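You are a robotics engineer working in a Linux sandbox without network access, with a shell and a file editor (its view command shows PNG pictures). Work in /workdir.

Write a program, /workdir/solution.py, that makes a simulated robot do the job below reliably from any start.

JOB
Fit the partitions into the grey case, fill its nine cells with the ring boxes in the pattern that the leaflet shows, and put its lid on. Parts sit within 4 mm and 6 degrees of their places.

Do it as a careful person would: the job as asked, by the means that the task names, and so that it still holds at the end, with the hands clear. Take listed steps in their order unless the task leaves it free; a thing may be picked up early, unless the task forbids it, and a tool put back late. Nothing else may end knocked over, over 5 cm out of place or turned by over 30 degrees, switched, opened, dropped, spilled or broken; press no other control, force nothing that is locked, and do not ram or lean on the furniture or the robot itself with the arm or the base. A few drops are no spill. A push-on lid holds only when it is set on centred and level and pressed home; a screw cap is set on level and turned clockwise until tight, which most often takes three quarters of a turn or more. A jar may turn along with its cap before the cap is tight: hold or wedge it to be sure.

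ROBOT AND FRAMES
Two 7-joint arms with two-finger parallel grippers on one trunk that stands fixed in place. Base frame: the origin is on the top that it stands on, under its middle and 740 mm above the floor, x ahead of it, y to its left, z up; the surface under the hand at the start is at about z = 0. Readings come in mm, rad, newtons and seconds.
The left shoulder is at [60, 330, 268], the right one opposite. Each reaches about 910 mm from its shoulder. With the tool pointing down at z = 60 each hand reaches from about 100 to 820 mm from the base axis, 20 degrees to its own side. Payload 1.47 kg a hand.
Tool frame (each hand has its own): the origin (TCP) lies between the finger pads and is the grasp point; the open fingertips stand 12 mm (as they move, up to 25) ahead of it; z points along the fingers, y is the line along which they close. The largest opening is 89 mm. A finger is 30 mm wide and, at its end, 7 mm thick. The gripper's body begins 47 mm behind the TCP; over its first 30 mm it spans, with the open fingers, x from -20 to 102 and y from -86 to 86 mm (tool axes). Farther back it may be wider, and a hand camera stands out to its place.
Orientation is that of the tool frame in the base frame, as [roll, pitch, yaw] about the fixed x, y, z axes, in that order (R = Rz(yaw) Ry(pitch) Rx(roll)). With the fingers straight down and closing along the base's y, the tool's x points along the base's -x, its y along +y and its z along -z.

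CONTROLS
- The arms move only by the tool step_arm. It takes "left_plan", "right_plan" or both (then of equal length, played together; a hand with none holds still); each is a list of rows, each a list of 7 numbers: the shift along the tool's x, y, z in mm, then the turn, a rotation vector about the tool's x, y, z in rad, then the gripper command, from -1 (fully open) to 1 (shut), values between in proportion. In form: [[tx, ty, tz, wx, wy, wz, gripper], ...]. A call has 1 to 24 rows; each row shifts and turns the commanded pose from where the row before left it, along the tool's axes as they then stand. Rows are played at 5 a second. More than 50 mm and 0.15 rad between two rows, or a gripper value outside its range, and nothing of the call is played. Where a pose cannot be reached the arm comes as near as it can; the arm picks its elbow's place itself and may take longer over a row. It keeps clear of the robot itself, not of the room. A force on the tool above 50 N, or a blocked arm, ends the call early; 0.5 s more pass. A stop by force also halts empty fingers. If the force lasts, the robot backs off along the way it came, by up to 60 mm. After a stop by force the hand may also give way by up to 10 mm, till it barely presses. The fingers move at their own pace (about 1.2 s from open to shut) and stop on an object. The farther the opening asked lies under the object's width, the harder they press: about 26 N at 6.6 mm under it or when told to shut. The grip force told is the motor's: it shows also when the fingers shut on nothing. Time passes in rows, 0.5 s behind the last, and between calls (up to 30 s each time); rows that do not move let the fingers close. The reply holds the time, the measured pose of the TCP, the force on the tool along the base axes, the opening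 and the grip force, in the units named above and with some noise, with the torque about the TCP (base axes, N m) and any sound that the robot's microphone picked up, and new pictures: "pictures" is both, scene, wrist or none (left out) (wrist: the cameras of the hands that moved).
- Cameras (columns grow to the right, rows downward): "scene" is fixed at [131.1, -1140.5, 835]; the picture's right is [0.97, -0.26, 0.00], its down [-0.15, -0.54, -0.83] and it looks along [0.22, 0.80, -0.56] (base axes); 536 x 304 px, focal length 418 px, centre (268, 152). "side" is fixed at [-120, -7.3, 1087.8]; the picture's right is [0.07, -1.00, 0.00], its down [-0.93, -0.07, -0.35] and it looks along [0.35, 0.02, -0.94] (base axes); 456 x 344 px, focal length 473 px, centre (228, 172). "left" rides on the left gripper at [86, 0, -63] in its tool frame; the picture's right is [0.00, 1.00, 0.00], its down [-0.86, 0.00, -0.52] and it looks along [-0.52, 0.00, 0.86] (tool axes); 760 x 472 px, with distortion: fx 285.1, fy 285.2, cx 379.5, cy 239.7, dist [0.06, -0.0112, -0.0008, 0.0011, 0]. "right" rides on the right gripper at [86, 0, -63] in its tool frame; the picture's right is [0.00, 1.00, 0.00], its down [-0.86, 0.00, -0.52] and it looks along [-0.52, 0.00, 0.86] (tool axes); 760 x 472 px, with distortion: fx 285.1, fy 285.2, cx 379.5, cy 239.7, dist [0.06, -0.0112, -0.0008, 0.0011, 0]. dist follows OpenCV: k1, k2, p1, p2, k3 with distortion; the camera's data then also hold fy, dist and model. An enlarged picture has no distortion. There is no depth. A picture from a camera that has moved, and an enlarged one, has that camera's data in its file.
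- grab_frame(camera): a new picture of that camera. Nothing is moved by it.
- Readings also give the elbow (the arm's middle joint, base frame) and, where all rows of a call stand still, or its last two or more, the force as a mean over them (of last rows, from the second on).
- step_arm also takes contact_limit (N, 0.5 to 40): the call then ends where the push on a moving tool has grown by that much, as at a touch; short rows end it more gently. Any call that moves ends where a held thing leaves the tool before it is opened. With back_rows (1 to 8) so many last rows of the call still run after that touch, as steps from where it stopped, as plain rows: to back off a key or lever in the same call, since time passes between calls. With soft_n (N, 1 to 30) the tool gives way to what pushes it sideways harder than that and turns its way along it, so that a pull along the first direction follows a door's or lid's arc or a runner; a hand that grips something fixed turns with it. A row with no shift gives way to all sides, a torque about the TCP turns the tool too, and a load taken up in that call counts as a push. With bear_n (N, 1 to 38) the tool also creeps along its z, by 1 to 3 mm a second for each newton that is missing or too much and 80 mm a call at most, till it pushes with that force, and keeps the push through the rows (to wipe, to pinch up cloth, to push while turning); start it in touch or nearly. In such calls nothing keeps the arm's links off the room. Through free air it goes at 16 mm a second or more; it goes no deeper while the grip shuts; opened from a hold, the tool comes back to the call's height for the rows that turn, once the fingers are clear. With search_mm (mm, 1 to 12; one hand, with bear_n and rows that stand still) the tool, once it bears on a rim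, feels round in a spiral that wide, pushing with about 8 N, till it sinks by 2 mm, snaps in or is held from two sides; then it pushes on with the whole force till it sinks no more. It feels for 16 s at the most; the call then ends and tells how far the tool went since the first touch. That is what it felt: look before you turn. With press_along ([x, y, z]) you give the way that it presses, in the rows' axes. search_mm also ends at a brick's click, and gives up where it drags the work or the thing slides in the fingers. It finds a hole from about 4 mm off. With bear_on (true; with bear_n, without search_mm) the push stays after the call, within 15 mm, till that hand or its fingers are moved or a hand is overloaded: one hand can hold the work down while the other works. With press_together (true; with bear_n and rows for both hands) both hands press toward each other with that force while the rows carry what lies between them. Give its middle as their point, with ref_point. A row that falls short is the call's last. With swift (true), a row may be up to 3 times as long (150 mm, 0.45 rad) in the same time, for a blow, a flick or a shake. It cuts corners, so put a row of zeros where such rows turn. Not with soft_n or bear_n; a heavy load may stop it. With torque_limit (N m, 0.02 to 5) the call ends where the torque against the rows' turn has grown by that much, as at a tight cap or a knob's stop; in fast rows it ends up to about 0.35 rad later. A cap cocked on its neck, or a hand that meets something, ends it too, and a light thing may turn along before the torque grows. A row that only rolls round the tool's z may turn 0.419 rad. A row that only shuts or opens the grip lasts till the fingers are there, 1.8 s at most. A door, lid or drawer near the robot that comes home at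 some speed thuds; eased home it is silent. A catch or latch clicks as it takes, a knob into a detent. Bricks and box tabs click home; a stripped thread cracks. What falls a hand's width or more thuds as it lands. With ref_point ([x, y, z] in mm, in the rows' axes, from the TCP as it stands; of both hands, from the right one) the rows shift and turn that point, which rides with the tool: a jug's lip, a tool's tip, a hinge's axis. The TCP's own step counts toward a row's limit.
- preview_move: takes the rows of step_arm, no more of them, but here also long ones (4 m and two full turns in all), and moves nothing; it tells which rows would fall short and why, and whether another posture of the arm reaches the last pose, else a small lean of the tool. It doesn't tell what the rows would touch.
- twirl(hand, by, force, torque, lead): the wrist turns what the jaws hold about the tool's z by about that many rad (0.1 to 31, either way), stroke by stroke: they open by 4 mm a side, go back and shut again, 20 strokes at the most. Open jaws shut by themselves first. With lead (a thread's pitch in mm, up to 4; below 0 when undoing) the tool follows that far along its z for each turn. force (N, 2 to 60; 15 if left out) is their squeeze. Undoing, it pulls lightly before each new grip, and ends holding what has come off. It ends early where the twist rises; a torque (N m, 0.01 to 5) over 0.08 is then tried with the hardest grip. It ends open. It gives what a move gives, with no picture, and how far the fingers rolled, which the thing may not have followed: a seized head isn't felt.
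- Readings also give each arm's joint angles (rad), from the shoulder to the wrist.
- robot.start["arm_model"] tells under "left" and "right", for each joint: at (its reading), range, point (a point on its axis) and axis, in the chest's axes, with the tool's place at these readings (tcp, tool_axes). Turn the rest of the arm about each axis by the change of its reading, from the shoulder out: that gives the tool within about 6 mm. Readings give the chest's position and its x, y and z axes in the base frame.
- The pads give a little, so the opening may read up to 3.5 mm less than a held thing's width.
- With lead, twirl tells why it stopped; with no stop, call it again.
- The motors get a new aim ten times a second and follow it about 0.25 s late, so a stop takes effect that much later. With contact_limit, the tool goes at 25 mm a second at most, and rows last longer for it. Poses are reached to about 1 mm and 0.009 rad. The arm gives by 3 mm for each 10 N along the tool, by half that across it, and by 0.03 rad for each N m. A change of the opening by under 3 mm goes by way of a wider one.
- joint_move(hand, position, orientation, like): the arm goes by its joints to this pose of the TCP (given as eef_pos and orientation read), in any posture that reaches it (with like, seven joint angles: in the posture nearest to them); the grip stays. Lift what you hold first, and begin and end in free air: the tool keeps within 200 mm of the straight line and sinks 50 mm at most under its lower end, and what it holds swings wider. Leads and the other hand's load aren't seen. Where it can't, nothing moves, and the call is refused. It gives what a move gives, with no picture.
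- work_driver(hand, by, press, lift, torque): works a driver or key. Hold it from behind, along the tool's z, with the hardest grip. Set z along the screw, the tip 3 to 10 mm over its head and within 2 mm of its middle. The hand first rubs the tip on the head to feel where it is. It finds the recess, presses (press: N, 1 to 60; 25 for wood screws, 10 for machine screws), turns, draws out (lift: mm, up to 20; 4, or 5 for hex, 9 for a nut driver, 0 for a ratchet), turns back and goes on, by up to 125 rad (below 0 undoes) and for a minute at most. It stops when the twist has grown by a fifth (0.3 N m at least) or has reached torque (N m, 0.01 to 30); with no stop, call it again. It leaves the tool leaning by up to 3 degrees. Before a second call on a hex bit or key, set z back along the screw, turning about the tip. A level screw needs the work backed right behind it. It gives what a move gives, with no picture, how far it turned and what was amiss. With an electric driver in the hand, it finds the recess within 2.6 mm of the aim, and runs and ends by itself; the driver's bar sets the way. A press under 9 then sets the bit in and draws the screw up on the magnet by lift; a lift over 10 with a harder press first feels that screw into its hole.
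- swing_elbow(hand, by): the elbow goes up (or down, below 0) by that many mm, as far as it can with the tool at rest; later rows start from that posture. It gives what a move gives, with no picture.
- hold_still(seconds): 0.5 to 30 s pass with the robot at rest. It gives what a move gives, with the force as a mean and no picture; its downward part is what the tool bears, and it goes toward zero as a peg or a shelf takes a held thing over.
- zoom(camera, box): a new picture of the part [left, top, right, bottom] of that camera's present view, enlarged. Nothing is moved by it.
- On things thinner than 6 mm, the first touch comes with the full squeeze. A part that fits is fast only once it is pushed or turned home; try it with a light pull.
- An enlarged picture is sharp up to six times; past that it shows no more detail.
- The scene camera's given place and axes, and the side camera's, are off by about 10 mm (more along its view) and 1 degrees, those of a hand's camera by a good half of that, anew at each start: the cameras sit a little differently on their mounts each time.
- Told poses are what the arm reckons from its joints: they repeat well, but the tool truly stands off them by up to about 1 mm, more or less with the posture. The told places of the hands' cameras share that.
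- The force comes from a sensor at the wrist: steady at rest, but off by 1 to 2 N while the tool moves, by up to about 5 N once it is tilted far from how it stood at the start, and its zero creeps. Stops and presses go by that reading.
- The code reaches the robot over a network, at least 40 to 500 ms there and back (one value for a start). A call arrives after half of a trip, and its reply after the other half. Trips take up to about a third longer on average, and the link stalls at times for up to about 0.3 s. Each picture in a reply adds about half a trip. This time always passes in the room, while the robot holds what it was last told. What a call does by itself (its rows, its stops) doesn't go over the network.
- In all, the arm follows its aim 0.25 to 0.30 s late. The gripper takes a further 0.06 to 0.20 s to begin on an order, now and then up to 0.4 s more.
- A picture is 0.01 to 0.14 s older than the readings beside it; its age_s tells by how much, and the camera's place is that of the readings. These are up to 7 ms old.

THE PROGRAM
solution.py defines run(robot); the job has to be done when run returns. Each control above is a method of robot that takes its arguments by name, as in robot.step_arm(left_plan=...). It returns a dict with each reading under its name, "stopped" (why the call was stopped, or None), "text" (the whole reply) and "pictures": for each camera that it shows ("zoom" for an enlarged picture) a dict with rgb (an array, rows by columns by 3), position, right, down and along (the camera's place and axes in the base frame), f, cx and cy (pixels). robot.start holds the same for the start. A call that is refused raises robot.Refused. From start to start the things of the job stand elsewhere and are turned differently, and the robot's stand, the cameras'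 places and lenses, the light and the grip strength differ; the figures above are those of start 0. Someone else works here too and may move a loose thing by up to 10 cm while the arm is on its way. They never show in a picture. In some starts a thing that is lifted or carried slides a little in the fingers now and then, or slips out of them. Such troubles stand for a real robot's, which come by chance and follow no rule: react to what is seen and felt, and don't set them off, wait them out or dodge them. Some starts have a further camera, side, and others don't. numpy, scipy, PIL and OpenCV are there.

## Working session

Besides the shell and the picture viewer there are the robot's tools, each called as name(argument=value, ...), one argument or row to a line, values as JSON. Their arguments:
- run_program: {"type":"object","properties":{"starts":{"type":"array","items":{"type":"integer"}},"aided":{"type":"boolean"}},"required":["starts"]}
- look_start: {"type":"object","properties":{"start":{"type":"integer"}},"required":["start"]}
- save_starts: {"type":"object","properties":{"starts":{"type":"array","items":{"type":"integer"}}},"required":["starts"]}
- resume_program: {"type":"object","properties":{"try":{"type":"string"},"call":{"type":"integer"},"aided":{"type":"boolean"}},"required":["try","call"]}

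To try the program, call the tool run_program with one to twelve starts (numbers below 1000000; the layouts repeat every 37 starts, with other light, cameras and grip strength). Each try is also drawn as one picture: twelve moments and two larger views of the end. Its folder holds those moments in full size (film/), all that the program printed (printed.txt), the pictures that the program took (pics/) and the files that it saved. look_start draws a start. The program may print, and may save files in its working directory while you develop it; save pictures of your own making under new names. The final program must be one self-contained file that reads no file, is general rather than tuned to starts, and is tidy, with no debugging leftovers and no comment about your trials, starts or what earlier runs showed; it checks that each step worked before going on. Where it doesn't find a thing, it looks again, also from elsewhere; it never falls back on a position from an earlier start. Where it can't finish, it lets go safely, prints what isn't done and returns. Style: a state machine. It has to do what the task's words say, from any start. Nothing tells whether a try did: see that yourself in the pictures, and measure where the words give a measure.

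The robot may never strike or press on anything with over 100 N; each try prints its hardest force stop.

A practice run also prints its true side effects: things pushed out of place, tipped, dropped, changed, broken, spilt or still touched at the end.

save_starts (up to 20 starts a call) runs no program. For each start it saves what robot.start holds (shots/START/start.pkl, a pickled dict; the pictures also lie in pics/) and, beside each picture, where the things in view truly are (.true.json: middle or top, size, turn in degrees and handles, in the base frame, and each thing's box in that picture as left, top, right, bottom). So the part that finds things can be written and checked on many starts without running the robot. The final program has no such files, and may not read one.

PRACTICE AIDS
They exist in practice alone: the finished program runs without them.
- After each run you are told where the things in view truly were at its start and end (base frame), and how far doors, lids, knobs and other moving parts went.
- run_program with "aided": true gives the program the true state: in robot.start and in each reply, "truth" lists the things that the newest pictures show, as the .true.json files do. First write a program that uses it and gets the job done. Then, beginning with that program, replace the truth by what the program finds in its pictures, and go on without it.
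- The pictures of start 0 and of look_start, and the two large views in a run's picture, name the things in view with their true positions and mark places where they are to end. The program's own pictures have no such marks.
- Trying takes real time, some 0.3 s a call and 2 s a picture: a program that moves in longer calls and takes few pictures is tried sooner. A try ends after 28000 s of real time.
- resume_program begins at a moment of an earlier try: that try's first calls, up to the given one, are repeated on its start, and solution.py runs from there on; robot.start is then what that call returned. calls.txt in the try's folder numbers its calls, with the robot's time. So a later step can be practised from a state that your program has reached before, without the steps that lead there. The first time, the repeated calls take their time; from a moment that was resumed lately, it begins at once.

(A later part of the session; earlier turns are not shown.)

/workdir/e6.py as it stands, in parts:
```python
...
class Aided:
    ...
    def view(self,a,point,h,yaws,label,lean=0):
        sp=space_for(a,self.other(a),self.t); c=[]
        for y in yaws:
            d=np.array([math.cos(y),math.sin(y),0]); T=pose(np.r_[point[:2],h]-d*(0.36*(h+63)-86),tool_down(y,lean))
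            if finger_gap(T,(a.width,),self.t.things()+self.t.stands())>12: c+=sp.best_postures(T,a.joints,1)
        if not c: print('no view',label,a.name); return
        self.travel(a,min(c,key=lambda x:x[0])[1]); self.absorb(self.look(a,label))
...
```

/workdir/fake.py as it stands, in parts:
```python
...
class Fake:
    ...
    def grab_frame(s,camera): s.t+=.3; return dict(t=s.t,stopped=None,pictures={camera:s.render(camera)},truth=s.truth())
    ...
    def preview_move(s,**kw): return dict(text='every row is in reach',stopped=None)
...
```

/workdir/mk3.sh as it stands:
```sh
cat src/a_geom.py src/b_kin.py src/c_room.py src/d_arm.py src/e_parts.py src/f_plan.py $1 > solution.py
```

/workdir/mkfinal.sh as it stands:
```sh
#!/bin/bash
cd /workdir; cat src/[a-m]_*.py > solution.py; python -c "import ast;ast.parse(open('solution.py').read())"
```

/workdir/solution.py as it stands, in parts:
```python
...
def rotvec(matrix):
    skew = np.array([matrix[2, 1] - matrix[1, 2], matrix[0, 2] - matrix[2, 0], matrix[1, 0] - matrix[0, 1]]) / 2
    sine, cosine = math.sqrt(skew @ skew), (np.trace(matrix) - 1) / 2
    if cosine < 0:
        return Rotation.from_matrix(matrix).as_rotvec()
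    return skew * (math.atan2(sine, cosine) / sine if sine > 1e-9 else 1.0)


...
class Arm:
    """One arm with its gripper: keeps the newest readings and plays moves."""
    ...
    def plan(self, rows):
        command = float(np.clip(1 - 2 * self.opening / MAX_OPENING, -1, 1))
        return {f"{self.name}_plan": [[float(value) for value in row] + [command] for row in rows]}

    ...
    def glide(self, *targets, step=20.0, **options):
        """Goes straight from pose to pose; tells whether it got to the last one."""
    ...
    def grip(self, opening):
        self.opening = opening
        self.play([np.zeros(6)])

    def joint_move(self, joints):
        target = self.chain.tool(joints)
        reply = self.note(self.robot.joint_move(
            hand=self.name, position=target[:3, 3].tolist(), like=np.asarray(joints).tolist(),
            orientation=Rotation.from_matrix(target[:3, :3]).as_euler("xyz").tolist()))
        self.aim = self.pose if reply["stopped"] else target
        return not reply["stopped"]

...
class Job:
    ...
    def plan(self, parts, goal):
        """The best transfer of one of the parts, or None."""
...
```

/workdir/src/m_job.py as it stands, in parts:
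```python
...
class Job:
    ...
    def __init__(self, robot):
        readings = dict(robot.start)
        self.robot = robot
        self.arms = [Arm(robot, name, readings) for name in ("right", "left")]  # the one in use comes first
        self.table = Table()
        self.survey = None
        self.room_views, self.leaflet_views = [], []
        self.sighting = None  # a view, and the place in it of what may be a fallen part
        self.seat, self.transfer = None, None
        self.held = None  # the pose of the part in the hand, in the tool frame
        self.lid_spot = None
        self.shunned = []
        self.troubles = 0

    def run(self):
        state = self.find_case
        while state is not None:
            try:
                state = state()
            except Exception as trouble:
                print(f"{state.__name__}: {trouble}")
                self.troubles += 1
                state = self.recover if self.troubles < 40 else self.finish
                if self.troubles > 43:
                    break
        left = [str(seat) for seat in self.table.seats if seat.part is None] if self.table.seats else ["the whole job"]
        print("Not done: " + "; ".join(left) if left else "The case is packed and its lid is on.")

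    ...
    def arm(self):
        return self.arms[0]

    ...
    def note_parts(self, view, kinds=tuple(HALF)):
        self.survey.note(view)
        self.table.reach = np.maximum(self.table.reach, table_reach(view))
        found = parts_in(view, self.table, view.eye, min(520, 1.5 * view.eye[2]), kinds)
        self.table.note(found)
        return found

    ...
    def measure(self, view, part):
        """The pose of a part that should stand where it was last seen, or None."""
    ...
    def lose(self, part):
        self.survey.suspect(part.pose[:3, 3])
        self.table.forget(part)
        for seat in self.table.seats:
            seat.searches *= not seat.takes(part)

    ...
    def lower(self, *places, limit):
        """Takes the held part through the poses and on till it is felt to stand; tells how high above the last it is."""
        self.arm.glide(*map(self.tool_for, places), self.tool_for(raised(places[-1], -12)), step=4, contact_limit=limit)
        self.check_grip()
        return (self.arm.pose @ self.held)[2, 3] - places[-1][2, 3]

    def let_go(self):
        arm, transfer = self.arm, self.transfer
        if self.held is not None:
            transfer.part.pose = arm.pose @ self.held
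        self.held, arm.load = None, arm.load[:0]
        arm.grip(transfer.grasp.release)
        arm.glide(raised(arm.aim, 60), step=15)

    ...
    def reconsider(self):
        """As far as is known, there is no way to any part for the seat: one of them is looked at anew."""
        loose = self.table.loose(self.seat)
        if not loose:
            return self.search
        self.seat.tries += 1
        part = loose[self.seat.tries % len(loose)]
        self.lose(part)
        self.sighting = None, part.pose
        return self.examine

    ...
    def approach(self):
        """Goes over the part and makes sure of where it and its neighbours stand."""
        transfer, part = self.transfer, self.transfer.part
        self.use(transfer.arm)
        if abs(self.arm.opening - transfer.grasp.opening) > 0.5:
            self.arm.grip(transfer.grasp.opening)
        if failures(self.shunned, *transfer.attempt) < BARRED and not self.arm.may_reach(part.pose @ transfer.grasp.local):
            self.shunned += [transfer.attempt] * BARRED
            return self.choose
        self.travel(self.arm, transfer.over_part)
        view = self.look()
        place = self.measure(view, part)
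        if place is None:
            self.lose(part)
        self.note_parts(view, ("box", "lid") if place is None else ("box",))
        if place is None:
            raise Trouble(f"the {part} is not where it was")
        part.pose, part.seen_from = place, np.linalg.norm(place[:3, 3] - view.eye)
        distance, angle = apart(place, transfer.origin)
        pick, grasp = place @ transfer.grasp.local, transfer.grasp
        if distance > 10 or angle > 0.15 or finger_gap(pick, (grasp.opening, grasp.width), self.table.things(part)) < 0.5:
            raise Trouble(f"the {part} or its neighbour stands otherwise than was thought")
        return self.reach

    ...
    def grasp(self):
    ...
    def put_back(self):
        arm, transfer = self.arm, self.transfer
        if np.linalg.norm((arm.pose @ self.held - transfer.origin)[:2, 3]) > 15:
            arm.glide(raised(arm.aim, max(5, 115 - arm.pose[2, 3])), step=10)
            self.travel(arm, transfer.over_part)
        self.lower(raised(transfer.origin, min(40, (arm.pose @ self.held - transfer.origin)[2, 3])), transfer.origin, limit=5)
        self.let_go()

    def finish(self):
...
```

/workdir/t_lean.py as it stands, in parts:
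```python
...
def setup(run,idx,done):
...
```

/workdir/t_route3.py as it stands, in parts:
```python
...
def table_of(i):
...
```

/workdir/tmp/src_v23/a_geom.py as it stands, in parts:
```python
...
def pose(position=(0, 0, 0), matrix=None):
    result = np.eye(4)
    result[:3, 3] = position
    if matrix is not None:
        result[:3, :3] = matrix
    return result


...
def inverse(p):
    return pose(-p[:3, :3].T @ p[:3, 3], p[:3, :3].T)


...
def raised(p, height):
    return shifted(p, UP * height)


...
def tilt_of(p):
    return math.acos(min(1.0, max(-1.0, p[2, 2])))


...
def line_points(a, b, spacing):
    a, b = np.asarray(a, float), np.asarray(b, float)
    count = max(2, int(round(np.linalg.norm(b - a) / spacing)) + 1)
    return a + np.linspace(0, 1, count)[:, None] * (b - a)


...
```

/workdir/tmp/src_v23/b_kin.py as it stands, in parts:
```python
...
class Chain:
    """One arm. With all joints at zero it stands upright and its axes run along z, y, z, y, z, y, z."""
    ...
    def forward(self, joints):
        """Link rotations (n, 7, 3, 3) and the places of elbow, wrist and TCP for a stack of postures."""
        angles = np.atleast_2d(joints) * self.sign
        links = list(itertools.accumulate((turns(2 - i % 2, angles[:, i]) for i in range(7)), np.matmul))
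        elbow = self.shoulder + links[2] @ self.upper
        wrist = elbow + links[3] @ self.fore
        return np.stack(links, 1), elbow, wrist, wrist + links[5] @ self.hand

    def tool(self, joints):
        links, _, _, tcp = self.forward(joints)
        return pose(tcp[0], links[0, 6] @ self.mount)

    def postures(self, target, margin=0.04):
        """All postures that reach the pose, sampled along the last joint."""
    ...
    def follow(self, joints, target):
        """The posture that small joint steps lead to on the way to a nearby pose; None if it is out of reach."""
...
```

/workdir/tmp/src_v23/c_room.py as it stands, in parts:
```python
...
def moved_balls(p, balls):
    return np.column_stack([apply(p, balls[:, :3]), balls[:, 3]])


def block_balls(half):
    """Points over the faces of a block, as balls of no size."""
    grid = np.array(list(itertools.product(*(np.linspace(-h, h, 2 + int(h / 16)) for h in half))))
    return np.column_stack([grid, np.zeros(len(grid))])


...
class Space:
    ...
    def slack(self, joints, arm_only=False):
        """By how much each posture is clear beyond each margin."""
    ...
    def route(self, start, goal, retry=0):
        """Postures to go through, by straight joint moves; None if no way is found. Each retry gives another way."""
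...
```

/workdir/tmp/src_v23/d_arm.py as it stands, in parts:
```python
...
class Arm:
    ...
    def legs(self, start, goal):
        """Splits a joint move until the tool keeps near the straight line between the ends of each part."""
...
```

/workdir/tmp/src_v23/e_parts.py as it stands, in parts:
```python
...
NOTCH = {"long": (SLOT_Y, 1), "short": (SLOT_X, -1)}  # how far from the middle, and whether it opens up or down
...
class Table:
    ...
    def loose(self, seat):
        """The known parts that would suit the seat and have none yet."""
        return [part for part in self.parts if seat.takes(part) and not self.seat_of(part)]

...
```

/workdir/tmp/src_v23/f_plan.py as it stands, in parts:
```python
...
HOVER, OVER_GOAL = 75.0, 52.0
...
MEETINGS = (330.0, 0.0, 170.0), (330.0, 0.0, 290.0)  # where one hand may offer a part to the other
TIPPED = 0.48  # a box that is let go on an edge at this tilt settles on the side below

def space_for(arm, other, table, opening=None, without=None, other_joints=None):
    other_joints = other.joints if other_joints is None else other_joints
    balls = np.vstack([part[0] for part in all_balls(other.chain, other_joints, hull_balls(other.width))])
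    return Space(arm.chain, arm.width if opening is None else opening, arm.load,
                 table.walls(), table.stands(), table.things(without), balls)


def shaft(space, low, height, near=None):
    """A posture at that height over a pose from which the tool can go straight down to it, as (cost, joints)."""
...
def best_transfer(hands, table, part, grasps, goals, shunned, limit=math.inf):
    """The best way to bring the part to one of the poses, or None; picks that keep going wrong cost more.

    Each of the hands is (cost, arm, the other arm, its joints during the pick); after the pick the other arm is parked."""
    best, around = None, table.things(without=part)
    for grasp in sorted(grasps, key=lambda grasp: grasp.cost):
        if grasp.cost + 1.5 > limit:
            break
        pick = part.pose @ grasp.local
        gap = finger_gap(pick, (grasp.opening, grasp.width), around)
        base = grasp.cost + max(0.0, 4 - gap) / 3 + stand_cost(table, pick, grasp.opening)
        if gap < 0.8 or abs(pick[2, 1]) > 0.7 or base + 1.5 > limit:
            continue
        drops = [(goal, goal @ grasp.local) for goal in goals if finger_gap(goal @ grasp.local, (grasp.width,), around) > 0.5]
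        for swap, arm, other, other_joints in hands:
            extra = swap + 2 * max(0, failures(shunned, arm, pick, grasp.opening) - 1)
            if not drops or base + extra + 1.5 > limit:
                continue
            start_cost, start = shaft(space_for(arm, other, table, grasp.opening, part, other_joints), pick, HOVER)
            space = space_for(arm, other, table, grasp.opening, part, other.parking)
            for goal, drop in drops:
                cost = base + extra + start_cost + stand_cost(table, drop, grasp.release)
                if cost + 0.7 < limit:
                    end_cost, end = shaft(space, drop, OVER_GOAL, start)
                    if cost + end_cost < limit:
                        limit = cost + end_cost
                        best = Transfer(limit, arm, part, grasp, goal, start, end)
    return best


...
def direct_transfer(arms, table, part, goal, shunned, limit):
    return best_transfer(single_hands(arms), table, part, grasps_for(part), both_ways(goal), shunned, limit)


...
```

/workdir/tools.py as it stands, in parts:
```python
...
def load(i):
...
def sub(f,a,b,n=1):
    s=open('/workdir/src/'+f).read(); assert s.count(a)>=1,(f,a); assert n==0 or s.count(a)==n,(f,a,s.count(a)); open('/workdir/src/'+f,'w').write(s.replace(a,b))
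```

```bash
cd /workdir && grep -q "^PATTERN" dev.py || cat >> dev.py <<'E'
PATTERN=("blue","green","red","cream","yellow","cream","red","green","blue")
E
cat > t_ref.py <<'E'
from t_lean import *
L,arms,t=setup('056_start3716',14,0)
p=[p for p in t.parts if p.kind=='long' and p.pose[0,3]>200][0]
arms.sort(key=lambda a:a.name!='right')
tr=direct_transfer(arms,t,p,t.case@t.seats[0].local,[],math.inf)
print(tr.arm.name,tr.cost,tr.over_part,tr.over_goal, tr.arm.chain.low,tr.arm.chain.high)
a=tr.arm; a.load=moved_balls(inverse(tr.grasp.local),block_balls(p.half)); a.readings['right_grip_width']=3
q=a.chain.follow(tr.over_part,raised(a.chain.tool(tr.over_part),-13))
sp=space_for(a,arms[1],t,without=p)
for retry in range(4):
    way=sp.route(q,tr.over_goal,retry)
    print('retry',retry)
    for leg in [leg for x,y in zip([q]+way,way) for leg in a.legs(x,y)]:
        print('   ',leg,a.chain.tool(leg)[:3,3].round(),sp.slack(leg[None])[0].round())
print(q,sp.slack(q[None]).round())
E
python t_ref.py; sed -n 50,60p runs/056_start3716/calls.txt; grep -h "REFUSED" runs/0[34]*/log.txt runs/05*/log.txt | wc -l;  grep -c "REFUSED" runs/04[0-6]*/log.txt runs/05*/log.txt | grep -v ":0"
```

```text
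right 4.8236245110533735 [ 1.02 -0.92 -0.98  2.82  2.38 -1.07 -0.81] [ 1.03 -0.08 -0.33  2.59 -0.04  0.64 -0.83] [-3.05 -2.02 -3.05 -0.05 -3.05 -1.66 -3.05] [3.05 2.06 3.05 3.16 3.05 3.11 3.05]
retry 0
    [ 1.03 -0.49 -0.67  2.71  1.15 -0.19 -0.82] [ 506. -248.  233.] [ 73. 138. 211.  84. 188.  24. 106.]
    [ 1.03 -0.08 -0.33  2.59 -0.04  0.64 -0.83] [342. -89.  88.] [214. 119. 207. 121. 180. 119.  19.]
retry 1
    [ 1.01 -0.99 -0.72  2.57  2.62 -1.4  -0.87] [ 214. -388.  235.] [172. 138. 210.   8. 231. 185. 160.]
    [ 1.02 -0.66 -0.5   2.48  1.25 -0.17 -0.82] [ 531. -205.  430.] [ 60. 138. 210. 107. 255. 128. 311.]
    [ 1.02 -0.5  -0.4   2.44  0.57  0.45 -0.8 ] [437. -29. 362.] [161. 138. 210. 121. 253. 174. 215.]
    [ 1.02 -0.33 -0.29  2.4  -0.11  1.07 -0.77] [342. -89. 218.] [202. 138. 210. 117. 245. 184. 149.]
    [ 1.03 -0.08 -0.33  2.59 -0.04  0.64 -0.83] [342. -89.  88.] [214. 119. 207. 121. 180. 119.  19.]
retry 2
    [ 1.03 -0.49 -0.67  2.71  1.15 -0.19 -0.82] [ 506. -248.  233.] [ 73. 138. 211.  84. 188.  24. 106.]
    [ 1.03 -0.08 -0.33  2.59 -0.04  0.64 -0.83] [342. -89.  88.] [214. 119. 207. 121. 180. 119.  19.]
retry 3
    [ 1.03 -0.49 -0.67  2.71  1.15 -0.19 -0.82] [ 506. -248.  233.] [ 73. 138. 211.  84. 188.  24. 106.]
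    [ 1.03 -0.08 -0.33  2.59 -0.04  0.64 -0.83] [342. -89.  88.] [214. 119. 207. 121. 180. 119.  19.]
[ 1.03 -0.9  -1.02  2.84  2.35 -1.02 -0.8 ] [[180. 136. 211.   9. 196. 183.  37.]]
50 140.1 s step_arm
51 141.7 s step_arm
52 145.2 s step_arm
53 147.3 s joint_move
54 154.6 s step_arm
55 160.2 s step_arm
56 162.0 s step_arm
57 163.8 s step_arm
58 166.7 s step_arm
59 167.1 s preview_move
60 168.4 s joint_move
299
runs/040_start17/log.txt:4
runs/042_start34/log.txt:8
runs/044_start1/log.txt:4
runs/044_start12/log.txt:4
runs/044_start20/log.txt:8
runs/045_start12/log.txt:4
runs/056_start3700/log.txt:4
runs/056_start3716/log.txt:21
runs/056_start3726/log.txt:4
```

```bash
cd /workdir && for r in 040_start17 042_start34 044_start1 044_start12 044_start20 045_start12 056_start3700 056_start3726; do echo == $r; awk '/^\[/{st=$0} /REFUSED/{print st " :: " $0}' runs/$r/log.txt | cut -c1-190; done; cat runs/0[123]*/log.txt 2>/dev/null | awk '/^\[/{st=$NF} /REFUSED/{sub(/.*\]/,""); print st $0}' | sed 's/[0-9.]\+/N/g' | cut -c1-150 | sort | uniq -c | sort -rn | head -20
```

```text
== 040_start17
[69s #22] search ::     #23 REFUSED joint_move left [ 12.4 -24.7 240.2] it found no way there; nothing moved
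[69s #22] search ::     #26 REFUSED joint_move left [ 12.4 -24.7 240.2] it found no way there; nothing moved
[69s #22] search ::     #28 REFUSED joint_move left [ 12.4 -24.7 240.2] it found no way there; nothing moved
[69s #22] search ::     #29 REFUSED joint_move left [ 12.4 -24.7 240.2] it found no way there; nothing moved
== 042_start34
[297s #143] search ::     #144 REFUSED joint_move right [ 12.4  -7.6 240.8] it found no way there; nothing moved
[297s #143] search ::     #147 REFUSED joint_move right [ 12.4  -7.6 240.8] it found no way there; nothing moved
[297s #143] search ::     #149 REFUSED joint_move right [ 12.4  -7.6 240.8] it found no way there; nothing moved
[297s #143] search ::     #150 REFUSED joint_move right [ 12.4  -7.6 240.8] it found no way there; nothing moved
[332s #164] search ::     #165 REFUSED joint_move left [ 12.2  -7.1 240.5] it found no way there; nothing moved
[332s #164] search ::     #168 REFUSED joint_move left [ 12.2  -7.1 240.5] it found no way there; nothing moved
[332s #164] search ::     #170 REFUSED joint_move left [ 12.2  -7.1 240.5] it found no way there; nothing moved
[332s #164] search ::     #172 REFUSED joint_move left [ 12.2  -7.1 240.5] it found no way there; nothing moved
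== 044_start1
[209s #95] search ::     #97 REFUSED joint_move right [ 13.    3.2 240.5] it found no way there; nothing moved
[209s #95] search ::     #100 REFUSED joint_move right [ 13.    3.2 240.5] it found no way there; nothing moved
[209s #95] search ::     #102 REFUSED joint_move right [ 13.    3.2 240.5] it found no way there; nothing moved
[209s #95] search ::     #103 REFUSED joint_move right [ 13.    3.2 240.5] it found no way there; nothing moved
== 044_start12
[283s #121] search ::     #122 REFUSED joint_move right [ 12.2  21.8 240.7] it found no way there; nothing moved
[283s #121] search ::     #125 REFUSED joint_move right [ 12.2  21.8 240.7] it found no way there; nothing moved
[283s #121] search ::     #127 REFUSED joint_move right [ 12.2  21.8 240.7] it found no way there; nothing moved
[283s #121] search ::     #128 REFUSED joint_move right [ 12.2  21.8 240.7] it found no way there; nothing moved
== 044_start20
[175s #83] search ::     #84 REFUSED joint_move left [ 13.5 -17.5 240.2] it found no way there; nothing moved
[175s #83] search ::     #87 REFUSED joint_move left [ 13.5 -17.5 240.2] it found no way there; nothing moved
[175s #83] search ::     #89 REFUSED joint_move left [ 13.5 -17.5 240.2] it found no way there; nothing moved
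[175s #83] search ::     #90 REFUSED joint_move left [ 13.5 -17.5 240.2] it found no way there; nothing moved
[251s #125] search ::     #128 REFUSED joint_move left [ 13.5  -7.5 240.2] it found no way there; nothing moved
[251s #125] search ::     #131 REFUSED joint_move left [ 13.5  -7.5 240.2] it found no way there; nothing moved
[251s #125] search ::     #133 REFUSED joint_move left [ 13.5  -7.5 240.2] it found no way there; nothing moved
[251s #125] search ::     #134 REFUSED joint_move left [ 13.5  -7.5 240.2] it found no way there; nothing moved
== 045_start12
[306s #130] search ::     #131 REFUSED joint_move right [ 12.2  21.8 240.7] it found no way there; nothing moved
[306s #130] search ::     #134 REFUSED joint_move right [ 12.2  21.8 240.7] it found no way there; nothing moved
[306s #130] search ::     #136 REFUSED joint_move right [ 12.2  21.8 240.7] it found no way there; nothing moved
[306s #130] search ::     #137 REFUSED joint_move right [ 12.2  21.8 240.7] it found no way there; nothing moved
== 056_start3700
[82s #32] examine ::     #33 REFUSED joint_move left [ 230.8 -335.8  205.4] it found no way there; nothing moved
[82s #32] examine ::     #36 REFUSED joint_move left [ 230.8 -335.8  205.4] it found no way there; nothing moved
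[82s #32] examine ::     #37 REFUSED joint_move left [ 230.8 -335.8  205.4] it found no way there; nothing moved
[82s #32] examine ::     #38 REFUSED joint_move left [ 230.8 -335.8  205.4] it found no way there; nothing moved
== 056_start3726
[176s #72] examine ::     #73 REFUSED joint_move left [ 234.4 -324.   233.7] it found no way there; nothing moved
[176s #72] examine ::     #74 REFUSED joint_move left [ 234.4 -324.   233.7] it found no way there; nothing moved
[176s #72] examine ::     #75 REFUSED joint_move left [ 234.4 -324.   233.7] it found no way there; nothing moved
[176s #72] examine ::     #76 REFUSED joint_move left [ 234.4 -324.   233.7] it found no way there; nothing moved
    144 recover it found no way there; nothing moved
     40 search it found no way there; nothing moved
     38 carry it found no way there; nothing moved
     16 finish it found no way there; nothing moved
      4 examine it found no way there; nothing moved
```

```bash
cd /workdir && cat src/[a-m]_*.py > solution.py && cat >> solution.py <<'E'


def run(robot):
    np.set_printoptions(precision=2, suppress=True, linewidth=200)
    start = dict(robot.start, pictures={h: robot.grab_frame(camera=h)["pictures"][h] for h in ("left", "right")})
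    class R:
        pass
    r = R(); r.start = start
    for n in ("step_arm", "joint_move", "preview_move", "Refused"):
        setattr(r, n, getattr(robot, n))
    a = Arm(r, "right", dict(start)); a.opening = 0
    q0, q1 = a.joints, np.array([1.03, -0.08, -0.33, 2.59, -0.04, 0.64, -0.83])
    print("q0", q0)
    out = []
    for f in (0.5, 0.55, 0.45, 0.6, 0.4, 0.7, 0.3, 0.85, 0.2, 1.0):
        q = q0 + f * (q1 - q0)
        T = a.chain.tool(q)
        try:
            a.joint_move(q)
            print(f, "OK", q, "got", a.joints, T[:3, 3], "z", T[:3, 2], a.readings["stopped"], a.width)
            try:
                a.joint_move(q0)
                print("   back", a.joints)
            except robot.Refused as e:
                print("   back refused", e)
                break
        except robot.Refused as e:
            step = inverse(a.pose) @ T
            print(f, "REFUSED", q, T[:3, 3], "z", T[:3, 2], str(e)[:60])
            print("      ", robot.preview_move(**a.plan([np.r_[step[:3, 3], rotvec(step[:3, :3])]]))["text"][:300].replace("\n", " "))
E
```

```text
(no output)
```

resume_program(
  try="056_start3716",
  call=52,
)

```text
start 3716: the program ran to its end; ended at 161 s after 22 calls; force stops 0; side effects: long strip is still touched; picture: runs/057_start3716/film.png
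truly, at the start (base frame, mm): long partition middle [179.0, -365.0, 17.0], turned -90.0 degrees; short partition middle [247.0, -365.0, 17.0], turned -90.0 degrees; long partition middle [213.0, -365.0, 17.0], turned -90.0 degrees; short partition middle [281.0, -365.0, 17.0], turned -90.0 degrees; red ring box middle [118.0, 99.0, 20.0], turned -8.0 degrees; green ring box middle [437.0, 303.0, 20.0], turned 65.0 degrees; blue ring box middle [238.0, 343.0, 20.0], turned -35.0 degrees; cream ring box middle [212.0, 47.0, 20.0], turned 4.0 degrees; yellow ring box middle [39.0, 195.0, 20.0], turned 1.0 degrees; cream ring box middle [406.0, 207.0, 20.0], turned 15.0 degrees; blue ring box middle [142.0, -84.0, 20.0], turned 87.0 degrees; green ring box middle [345.0, 80.0, 20.0], turned -13.0 degrees; red ring box middle [425.0, 64.0, 20.0], turned 14.0 degrees; window lid middle [496.0, -436.0, 24.0], turned 173.0 degrees; case leaflet middle [580.0, -26.0, 133.0], turned -90.0 degrees; trade case middle [315.0, -110.0, 13.0], turned -90.0 degrees
truly, at the end (base frame, mm): long partition middle [179.0, -365.0, 17.0], turned -90.0 degrees; short partition middle [247.0, -365.0, 17.0], turned -90.0 degrees; long partition middle [215.0, -366.0, 84.0], turned -94.0 degrees; short partition middle [281.0, -365.0, 17.0], turned -90.0 degrees; red ring box middle [118.0, 99.0, 20.0], turned -8.0 degrees; green ring box middle [437.0, 303.0, 20.0], turned 65.0 degrees; blue ring box middle [238.0, 343.0, 20.0], turned -35.0 degrees; cream ring box middle [212.0, 47.0, 20.0], turned 4.0 degrees; yellow ring box middle [39.0, 195.0, 20.0], turned 1.0 degrees; cream ring box middle [406.0, 207.0, 20.0], turned 15.0 degrees; blue ring box middle [142.0, -84.0, 20.0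], turned 87.0 degrees; green ring box middle [345.0, 80.0, 20.0], turned -13.0 degrees; red ring box middle [425.0, 64.0, 20.0], turned 14.0 degrees; window lid middle [496.0, -436.0, 24.0], turned 173.0 degrees; reel platter middle [290.0, -615.0, 12.0], turned -90.0 degrees; brake washer middle [205.0, -640.0, 4.0], turned -90.0 degrees
q0 [ 1.01 -0.86 -1.02  2.83  2.38 -0.99 -0.84]
0.5 REFUSED [ 1.02 -0.47 -0.68  2.71  1.17 -0.18 -0.83] [ 505.09 -250.47  225.09] z [ 0.69  0.32 -0.65] it found no way there; nothing moved
       every row is in reach
0.55 REFUSED [ 1.02 -0.43 -0.64  2.7   1.05 -0.1  -0.83] [ 504.21 -213.31  225.84] z [ 0.64  0.39 -0.66] it found no way there; nothing moved
       every row is in reach
0.45 REFUSED [ 1.02 -0.51 -0.71  2.72  1.29 -0.26 -0.84] [ 499.26 -287.28  219.23] z [ 0.72  0.24 -0.65] it found no way there; nothing moved
       every row is in reach
0.6 REFUSED [ 1.02 -0.39 -0.61  2.68  0.93 -0.01 -0.83] [ 497.04 -177.68  221.38] z [ 0.58  0.44 -0.69] it found no way there; nothing moved
       every row is in reach
0.4 REFUSED [ 1.02 -0.55 -0.74  2.73  1.41 -0.34 -0.84] [ 486.61 -321.91  208.75] z [ 0.72  0.16 -0.67] it found no way there; nothing moved
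       every row is in reach
0.7 REFUSED [ 1.03 -0.31 -0.54  2.66  0.68  0.15 -0.83] [ 466.95 -117.83  198.28] z [ 0.41  0.48 -0.78] it found no way there; nothing moved
       every row is in reach
0.3 OK [ 1.02 -0.62 -0.81  2.76  1.65 -0.5  -0.84] got [ 0.98 -0.6  -0.78  2.75  1.68 -0.47 -0.85] [ 441.91 -377.99  177.58] z [ 0.65  0.02 -0.76] None 2.9
   back [ 1.   -0.84 -1.01  2.82  2.39 -0.98 -0.86]
0.85 REFUSED [ 1.03 -0.2  -0.43  2.63  0.32  0.39 -0.83] [399.96 -74.37 141.09] z [ 0.14  0.34 -0.93] it found no way there; nothing moved
       every row is in reach
0.2 OK [ 1.02 -0.7  -0.88  2.78  1.89 -0.67 -0.84] got [ 1.01 -0.69 -0.88  2.77  1.91 -0.66 -0.86] [ 375.87 -408.72  141.67] z [ 0.5  -0.05 -0.87] None 2.9
   back [ 1.   -0.84 -1.01  2.82  2.39 -0.98 -0.85]
1.0 REFUSED [ 1.03 -0.08 -0.33  2.59 -0.04  0.64 -0.83] [339.46 -92.27  84.86] z [-0.01 -0.01 -1.  ] it found no way there; nothing moved
       every row is in reach
```

```bash
cd /workdir && cat > t_sing.py <<'E'
from dev import *
s=load(16)[0]
c=Chain(s['arm_model']['right'],s['chest position'])
def jac(c,q):
    links, elbow, wrist, tcp = (part[0] for part in c.forward(q))
    axes = np.array([links[i][:, 2 - i % 2] for i in range(7)]) * c.sign[:, None]
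    levers = tcp - np.array([c.shoulder] * 3 + [elbow, wrist, wrist, tcp])
    return np.hstack([np.cross(axes, levers) / 300, axes]).T
if __name__=='__main__':
  q0=np.array([ 1.01,-0.86,-1.02,2.83,2.38,-0.99,-0.84]);q1=np.array([1.03, -0.08, -0.33, 2.59, -0.04, 0.64, -0.83])
  for f in np.arange(0,1.01,.1):
    q=q0+f*(q1-q0); J=jac(c,q); sv=np.linalg.svd(J)[1]
    P=c.postures(c.tool(q)); d=np.abs(P-q).max(1)
    print(round(f,1),q,sv[-2:].round(3),np.prod(sv).round(3),len(P),np.linalg.svd(J)[2][-1].round(2))
  q=np.array([1.45,-.1,-1.45,1.25,0,1.9,-1.6]);print(np.linalg.svd(jac(c,q))[1])
E
python t_sing.py
```

```text
0.0 [ 1.01 -0.86 -1.02  2.83  2.38 -0.99 -0.84] [0.41 0.34] 0.543 272 [ 0.36 -0.51 -0.13  0.09 -0.38 -0.36  0.56]
0.1 [ 1.01 -0.78 -0.95  2.81  2.14 -0.83 -0.84] [0.36 0.32] 0.479 253 [ 0.41 -0.46 -0.22  0.09 -0.43 -0.42  0.46]
0.2 [ 1.01 -0.7  -0.88  2.78  1.9  -0.66 -0.84] [0.39 0.21] 0.379 319 [ 0.48 -0.41 -0.33  0.08 -0.41 -0.45  0.33]
0.3 [ 1.02 -0.63 -0.81  2.76  1.65 -0.5  -0.84] [0.43 0.12] 0.255 429 [-0.58  0.37  0.46 -0.03  0.29  0.47 -0.12]
0.4 [ 1.02 -0.55 -0.74  2.73  1.41 -0.34 -0.84] [0.47 0.07] 0.155 593 [-0.61  0.26  0.49  0.09 -0.21  0.37  0.36]
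0.5 [ 1.02 -0.47 -0.68  2.71  1.17 -0.18 -0.83] [0.48 0.07] 0.187 622 [-0.11 -0.02  0.02  0.15 -0.72  0.01  0.67]
0.6 [ 1.02 -0.39 -0.61  2.69  0.93 -0.01 -0.83] [0.46 0.1 ] 0.303 460 [ 0.25 -0.11 -0.32  0.11 -0.7  -0.12  0.56]
0.7 [ 1.02 -0.31 -0.54  2.66  0.69  0.15 -0.83] [0.46 0.15] 0.432 361 [ 0.45 -0.11 -0.51  0.07 -0.57 -0.11  0.43]
0.8 [ 1.03 -0.24 -0.47  2.64  0.44  0.31 -0.83] [0.46 0.2 ] 0.572 312 [ 0.59 -0.08 -0.62  0.03 -0.41 -0.07  0.3 ]
0.9 [ 1.03 -0.16 -0.4   2.61  0.2   0.48 -0.83] [0.47 0.27] 0.737 296 [-0.66  0.05  0.69 -0.01  0.24  0.02 -0.18]
1.0 [ 1.03 -0.08 -0.33  2.59 -0.04  0.64 -0.83] [0.49 0.35] 0.933 290 [-0.7   0.02  0.71  0.    0.1  -0.   -0.07]
[2.75 1.94 1.39 0.93 0.79 0.04]
```

```bash
cd /workdir && cat src/[a-m]_*.py > solution.py && cat >> solution.py <<'E'


def run(robot):
    np.set_printoptions(precision=2, suppress=True, linewidth=200)
    start = dict(robot.start, pictures={h: robot.grab_frame(camera=h)["pictures"][h] for h in ("left", "right")})
    class R:
        pass
    r = R(); r.start = start
    for n in ("step_arm", "joint_move", "preview_move", "Refused"):
        setattr(r, n, getattr(robot, n))
    a = Arm(r, "right", dict(start)); a.opening = 0
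    q0, q1 = a.joints, np.array([1.03, -0.08, -0.33, 2.59, -0.04, 0.64, -0.83])
    def go(f):
        q = q0 + f * (q1 - q0)
        try:
            a.joint_move(q)
            print(f, "OK", a.joints - q, a.readings["stopped"], a.width)
            return True
        except robot.Refused as e:
            print(f, "no")
    for held in (True, False):
        print("held", held)
        go(0.3)
        for f in (0.9, 0.7, 0.5, 0.4, 0.35):
            if go(f):
                go(0.3)
        go(0)
        if held:
            a.glide(raised(a.aim, -60), step=5, contact_limit=4)
            a.grip(14)
            a.glide(raised(a.aim, 60), step=10)
E
```

```text
(no output)
```

resume_program(
  try="056_start3716",
  call=52,
)

```text
start 3716: the program ran to its end; ended at 189 s after 26 calls; force stops 0; side effects: none; picture: runs/058_start3716/film.png
truly, at the start (base frame, mm): long partition middle [179.0, -365.0, 17.0], turned -90.0 degrees; short partition middle [247.0, -365.0, 17.0], turned -90.0 degrees; long partition middle [213.0, -365.0, 17.0], turned -90.0 degrees; short partition middle [281.0, -365.0, 17.0], turned -90.0 degrees; red ring box middle [118.0, 99.0, 20.0], turned -8.0 degrees; green ring box middle [437.0, 303.0, 20.0], turned 65.0 degrees; blue ring box middle [238.0, 343.0, 20.0], turned -35.0 degrees; cream ring box middle [212.0, 47.0, 20.0], turned 4.0 degrees; yellow ring box middle [39.0, 195.0, 20.0], turned 1.0 degrees; cream ring box middle [406.0, 207.0, 20.0], turned 15.0 degrees; blue ring box middle [142.0, -84.0, 20.0], turned 87.0 degrees; green ring box middle [345.0, 80.0, 20.0], turned -13.0 degrees; red ring box middle [425.0, 64.0, 20.0], turned 14.0 degrees; window lid middle [496.0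, -436.0, 24.0], turned 173.0 degrees; case leaflet middle [580.0, -26.0, 133.0], turned -90.0 degrees; trade case middle [315.0, -110.0, 13.0], turned -90.0 degrees
truly, at the end (base frame, mm): long partition middle [179.0, -365.0, 17.0], turned -90.0 degrees; short partition middle [247.0, -365.0, 17.0], turned -90.0 degrees; long partition middle [215.0, -365.0, 26.0], turned -94.0 degrees; short partition middle [281.0, -365.0, 17.0], turned -90.0 degrees; red ring box middle [118.0, 99.0, 20.0], turned -8.0 degrees; green ring box middle [437.0, 303.0, 20.0], turned 65.0 degrees; blue ring box middle [238.0, 343.0, 20.0], turned -35.0 degrees; cream ring box middle [212.0, 47.0, 20.0], turned 4.0 degrees; yellow ring box middle [39.0, 195.0, 20.0], turned 1.0 degrees; cream ring box middle [406.0, 207.0, 20.0], turned 15.0 degrees; blue ring box middle [142.0, -84.0, 20.0], turned 87.0 degrees; green ring box middle [345.0, 80.0, 20.0], turned -13.0 degrees; red ring box middle [425.0, 64.0, 20.0], turned 14.0 degrees; window lid middle [496.0, -436.0, 24.0], turned 173.0 degrees; reel platter middle [290.0, -615.0, 12.0], turned -90.0 degrees; brake washer middle [205.0, -640.0, 4.0], turned -90.0 degrees
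held True
0.3 OK [-0.04  0.03  0.03 -0.01  0.04  0.03 -0.03] None 2.9
0.9 no
0.7 no
0.5 no
0.4 OK [-0.06  0.02  0.05  0.01 -0.03  0.04  0.04] None 2.9
0.3 OK [-0.05  0.03  0.04 -0.    0.03  0.03 -0.01] None 2.9
0.35 OK [-0.07  0.03  0.06  0.    0.01  0.05  0.  ] None 2.9
0.3 OK [-0.05  0.03  0.04 -0.01  0.05  0.04 -0.03] None 2.9
0 OK [-0.01  0.02  0.   -0.    0.01  0.01 -0.02] None 2.9
held False
0.3 OK [ 0.01 -0.   -0.01 -0.    0.01 -0.01 -0.01] None 13.9
0.9 OK [-0.04  0.    0.04  0.    0.01 -0.   -0.01] None 13.9
0.3 OK [-0.05  0.03  0.04 -0.    0.03  0.04 -0.02] None 13.9
0.7 OK [-0.02  0.    0.02 -0.    0.    0.    0.  ] None 13.9
0.3 OK [-0.06  0.03  0.04  0.    0.02  0.04 -0.  ] None 13.9
0.5 OK [ 0.   -0.   -0.01  0.01 -0.05 -0.    0.05] None 13.9
0.3 OK [-0.05  0.02  0.04 -0.    0.03  0.04 -0.02] None 13.9
0.4 OK [-0.06  0.02  0.04  0.01 -0.03  0.03  0.04] None 13.9
0.3 OK [-0.06  0.02  0.04 -0.    0.03  0.04 -0.02] None 13.9
0.35 OK [-0.07  0.04  0.06 -0.01  0.04  0.05 -0.02] None 13.9
0.3 OK [-0.06  0.03  0.05  0.    0.02  0.04 -0.  ] None 13.9
0 OK [-0.02  0.02  0.01  0.    0.01  0.01 -0.01] None 13.9
```

```bash
cd /workdir && cat > t_tilt.py <<'E'
from t_route3 import *
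for i in range(int(sys.argv[1]),37,2):
    t,arms=table_of(i)
    if t is None: print(i,'no case'); continue
    def use(arm):
        arms.sort(key=lambda a:a is not arm); arms[1].readings[arms[1].name+'_joint angles']=arms[1].parking
    out=[];n=0;costs=[]
    for seat in t.seats:
        best=None
        for p in t.loose(seat): best=direct_transfer(arms,t,p,t.case@seat.local,[],best.cost if best else math.inf) or best
        if not best: continue
        use(best.arm); a=best.arm; a.readings[a.name+'_grip_width']=best.grasp.width
        a.load=moved_balls(inverse(best.grasp.local),block_balls(best.part.half))
        way=space_for(a,arms[1],t,without=best.part).route(best.over_part,best.over_goal); a.load=a.load[:0]
        a.readings[a.name+'_joint angles']=best.over_goal
        if way is None: out.append((str(best.part),'NO WAY'))
        else:
            Q=np.vstack([line_points(x,y,0.1) for x,y in zip([best.over_part]+way,way)])
            tilt=max(math.degrees(tilt_of(a.chain.tool(q)@inverse(best.grasp.local))) for q in Q)
            if tilt>25 or Q[:,5].min()<0.3: out.append((str(best.part),a.name,round(best.cost,1),'tilt',round(tilt),'q6',Q[0,5].round(2),Q[-1,5].round(2)))
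        best.part.pose=best.goal; seat.part=best.part; n+=1; costs.append(best.cost)
    print(i,n,'maxcost %.1f'%max(costs),out,flush=True)
E
(timeout 550 python t_tilt.py 0 > tmp/tilt0.txt 2>&1 &) ; timeout 550 python t_tilt.py 1 > tmp/tilt1.txt 2>&1; sleep 10; cat tmp/tilt0.txt tmp/tilt1.txt | sed 's/np.float64//g' | sort -n | cut -c1-330
```

```text
0 14 maxcost 6.1 []
1 14 maxcost 3.7 []
2 14 maxcost 3.4 []
3 14 maxcost 3.7 []
4 14 maxcost 7.2 []
5 14 maxcost 3.4 []
6 14 maxcost 6.4 []
7 14 maxcost 6.6 []
8 14 maxcost 4.4 []
9 14 maxcost 3.1 []
10 14 maxcost 2.7 []
11 14 maxcost 2.7 []
12 14 maxcost 9.2 []
13 14 maxcost 3.8 []
14 14 maxcost 6.7 []
15 14 maxcost 4.1 []
16 14 maxcost 8.1 [('long partition', 'right', (5.1), 'tilt', 49, 'q6', (-1.05), (0.64))]
17 14 maxcost 4.3 []
18 14 maxcost 2.7 []
19 14 maxcost 4.0 []
20 no case
21 14 maxcost 3.7 []
22 14 maxcost 4.0 [('blue ring box', 'left', (2.9), 'tilt', 32, 'q6', (0.91), (0.82))]
23 14 maxcost 5.2 []
24 14 maxcost 7.8 [('long partition', 'left', (7.8), 'tilt', 40, 'q6', (0.65), (1.09))]
25 14 maxcost 2.7 []
26 14 maxcost 2.7 []
27 14 maxcost 3.2 []
28 14 maxcost 3.6 []
29 14 maxcost 5.4 []
30 14 maxcost 7.8 [('long partition', 'left', (7.8), 'tilt', 40, 'q6', (0.64), (1.09))]
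31 14 maxcost 2.7 []
32 14 maxcost 3.7 []
33 14 maxcost 3.2 []
34 14 maxcost 4.5 []
35 14 maxcost 4.6 []
36 14 maxcost 6.3 []
```

```bash
cd /workdir && python - <<'E'
from tools import *
sub('f_plan.py','''                    end_cost, end = shaft(space, drop, OVER_GOAL, start)
''','''                    end_cost, end = shaft(space, drop, OVER_GOAL, start)
                    end_cost += WRIST_FLIP * (end is not None and start[5] * end[5] < 0)
''')
sub('f_plan.py','''TIPPED = 0.48''','''WRIST_FLIP = 8.0  # the cost of bending the wrist over with a part in the hand, which tips the part on the way
TIPPED = 0.48''')
sub('m_job.py','''                self.troubles += 1
                state''','''                self.troubles += 1
                self.stuck = isinstance(trouble, NoWay)
                state''')
sub('m_job.py','''        self.troubles = 0
''','''        self.troubles = 0
        self.stuck = False  # whether the last trouble was that an arm found no way
''')
sub('m_job.py','''            self.seat.tries += 1
            self.shunned.append(transfer.attempt)
        if self.held is not None and arm.width''','''            self.seat.tries += 1
            self.shunned += [transfer.attempt] * (3 if self.stuck else 1)
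        if self.held is not None and arm.width''')
sub('m_job.py','''        self.lower(raised(transfer.origin, min(40, (arm.pose @ self.held - transfer.origin)[2, 3])), transfer.origin, limit=5)
        self.let_go()
''','''        over = raised(transfer.origin, min(40, (arm.pose @ self.held - transfer.origin)[2, 3]))
        gap = self.lower(over, transfer.origin, limit=5)
        self.let_go()
        if gap > 3:
            self.lose(transfer.part)
''')
sub('m_job.py','''        place = self.measure(view, part)
        if place is None:
            self.lose(part)
        self.note_parts(view, ("box", "lid") if place is None else ("box",))''','''        place = self.measure(view, part)
        if place is None and part.kind in NOTCH and not part.seen_from:
            place = part.pose
        if place is None:
            self.lose(part)
        self.note_parts(view, ("box", "lid") if place is None else ("box",))''')
sub('m_job.py','''        """Goes over the part and makes sure of where it and its neighbours stand."""''','''        """Goes over the part and makes sure of where it and its neighbours stand.

        A partition that has just been examined from several sides need not show in this one view."""''')
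E
sed -i 's/for i in range(int(sys.argv\[1\]),37,2):/for i in map(int,sys.argv[1:]):/' t_tilt.py; (python t_tilt.py 16 12 > tmp/tilt0.txt &); python t_tilt.py 24 30; sleep 3; cat tmp/tilt0.txt
```

```text
24 14 maxcost 7.8 [('long partition', 'left', np.float64(7.8), 'tilt', 40, 'q6', np.float64(0.65), np.float64(1.09))]
30 14 maxcost 7.8 [('long partition', 'left', np.float64(7.8), 'tilt', 40, 'q6', np.float64(0.64), np.float64(1.09))]
16 14 maxcost 8.1 []
12 14 maxcost 9.2 []
```

```bash
cd /workdir && ./mkfinal.sh && wc -l solution.py && python -c "import ast;ast.parse(open('solution.py').read())" && tail -30 solution.py; diff -r src tmp/src_v23
```

```text
2404 solution.py
            if transfer is not None and arm.opening < transfer.grasp.width:
                arm.grip(transfer.grasp.opening)
            arm.glide(raised(arm.aim, 125 - arm.pose[2, 3]), step=15)
        return self.choose

    def put_back(self):
        arm, transfer = self.arm, self.transfer
        if np.linalg.norm((arm.pose @ self.held - transfer.origin)[:2, 3]) > 15:
            arm.glide(raised(arm.aim, max(5, 115 - arm.pose[2, 3])), step=10)
            self.travel(arm, transfer.over_part)
        over = raised(transfer.origin, min(40, (arm.pose @ self.held - transfer.origin)[2, 3]))
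        gap = self.lower(over, transfer.origin, limit=5)
        self.let_go()
        if gap > 3:
            self.lose(transfer.part)

    def finish(self):
        if self.held is not None:
            if self.troubles > 41:
                self.lower(levelled(self.arm.pose @ self.held, self.transfer.part.half[2]), limit=5)
                self.let_go()
            else:
                self.put_back()
        for arm in self.arms:
            self.park(arm)
        return None


def run(robot):
    Job(robot).run()
diff -r src/f_plan.py tmp/src_v23/f_plan.py
8d7
< WRIST_FLIP = 8.0  # the cost of bending the wrist over with a part in the hand, which tips the part on the way
90d88
<                     end_cost += WRIST_FLIP * (end is not None and start[5] * end[5] < 0)
diff -r src/m_job.py tmp/src_v23/m_job.py
27d26
<         self.stuck = False  # whether the last trouble was that an arm found no way
37d35
<                 self.stuck = isinstance(trouble, NoWay)
224,225c222,223
<         aside, height, tilt = {"box": (2.4, 3.0, 0.07), "lid": (2.7, 3.0, 0.03)}.get(seat.kind, (2.7, 5.5, 0.065))
<         return (np.linalg.norm(off[:2, 3]) < aside * slack and abs(off[2, 3]) < height * slack
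---
>         height, tilt = {"box": (3.0, 0.07), "lid": (3.0, 0.03)}.get(seat.kind, (5.5, 0.065))
>         return (np.linalg.norm(off[:2, 3]) < 2.7 * slack and abs(off[2, 3]) < height * slack
383,385c381
<         """Goes over the part and makes sure of where it and its neighbours stand.
< 
<         A partition that has just been examined from several sides need not show in this one view."""
---
>         """Goes over the part and makes sure of where it and its neighbours stand."""
396,397d391
<         if place is None and part.kind in NOTCH and not part.seen_from:
<             place = part.pose
600c594
<             self.shunned += [transfer.attempt] * (3 if self.stuck else 1)
---
>             self.shunned.append(transfer.attempt)
620,621c614
<         over = raised(transfer.origin, min(40, (arm.pose @ self.held - transfer.origin)[2, 3]))
<         gap = self.lower(over, transfer.origin, limit=5)
---
>         self.lower(raised(transfer.origin, min(40, (arm.pose @ self.held - transfer.origin)[2, 3])), transfer.origin, limit=5)
623,624d615
<         if gap > 3:
<             self.lose(transfer.part)
```

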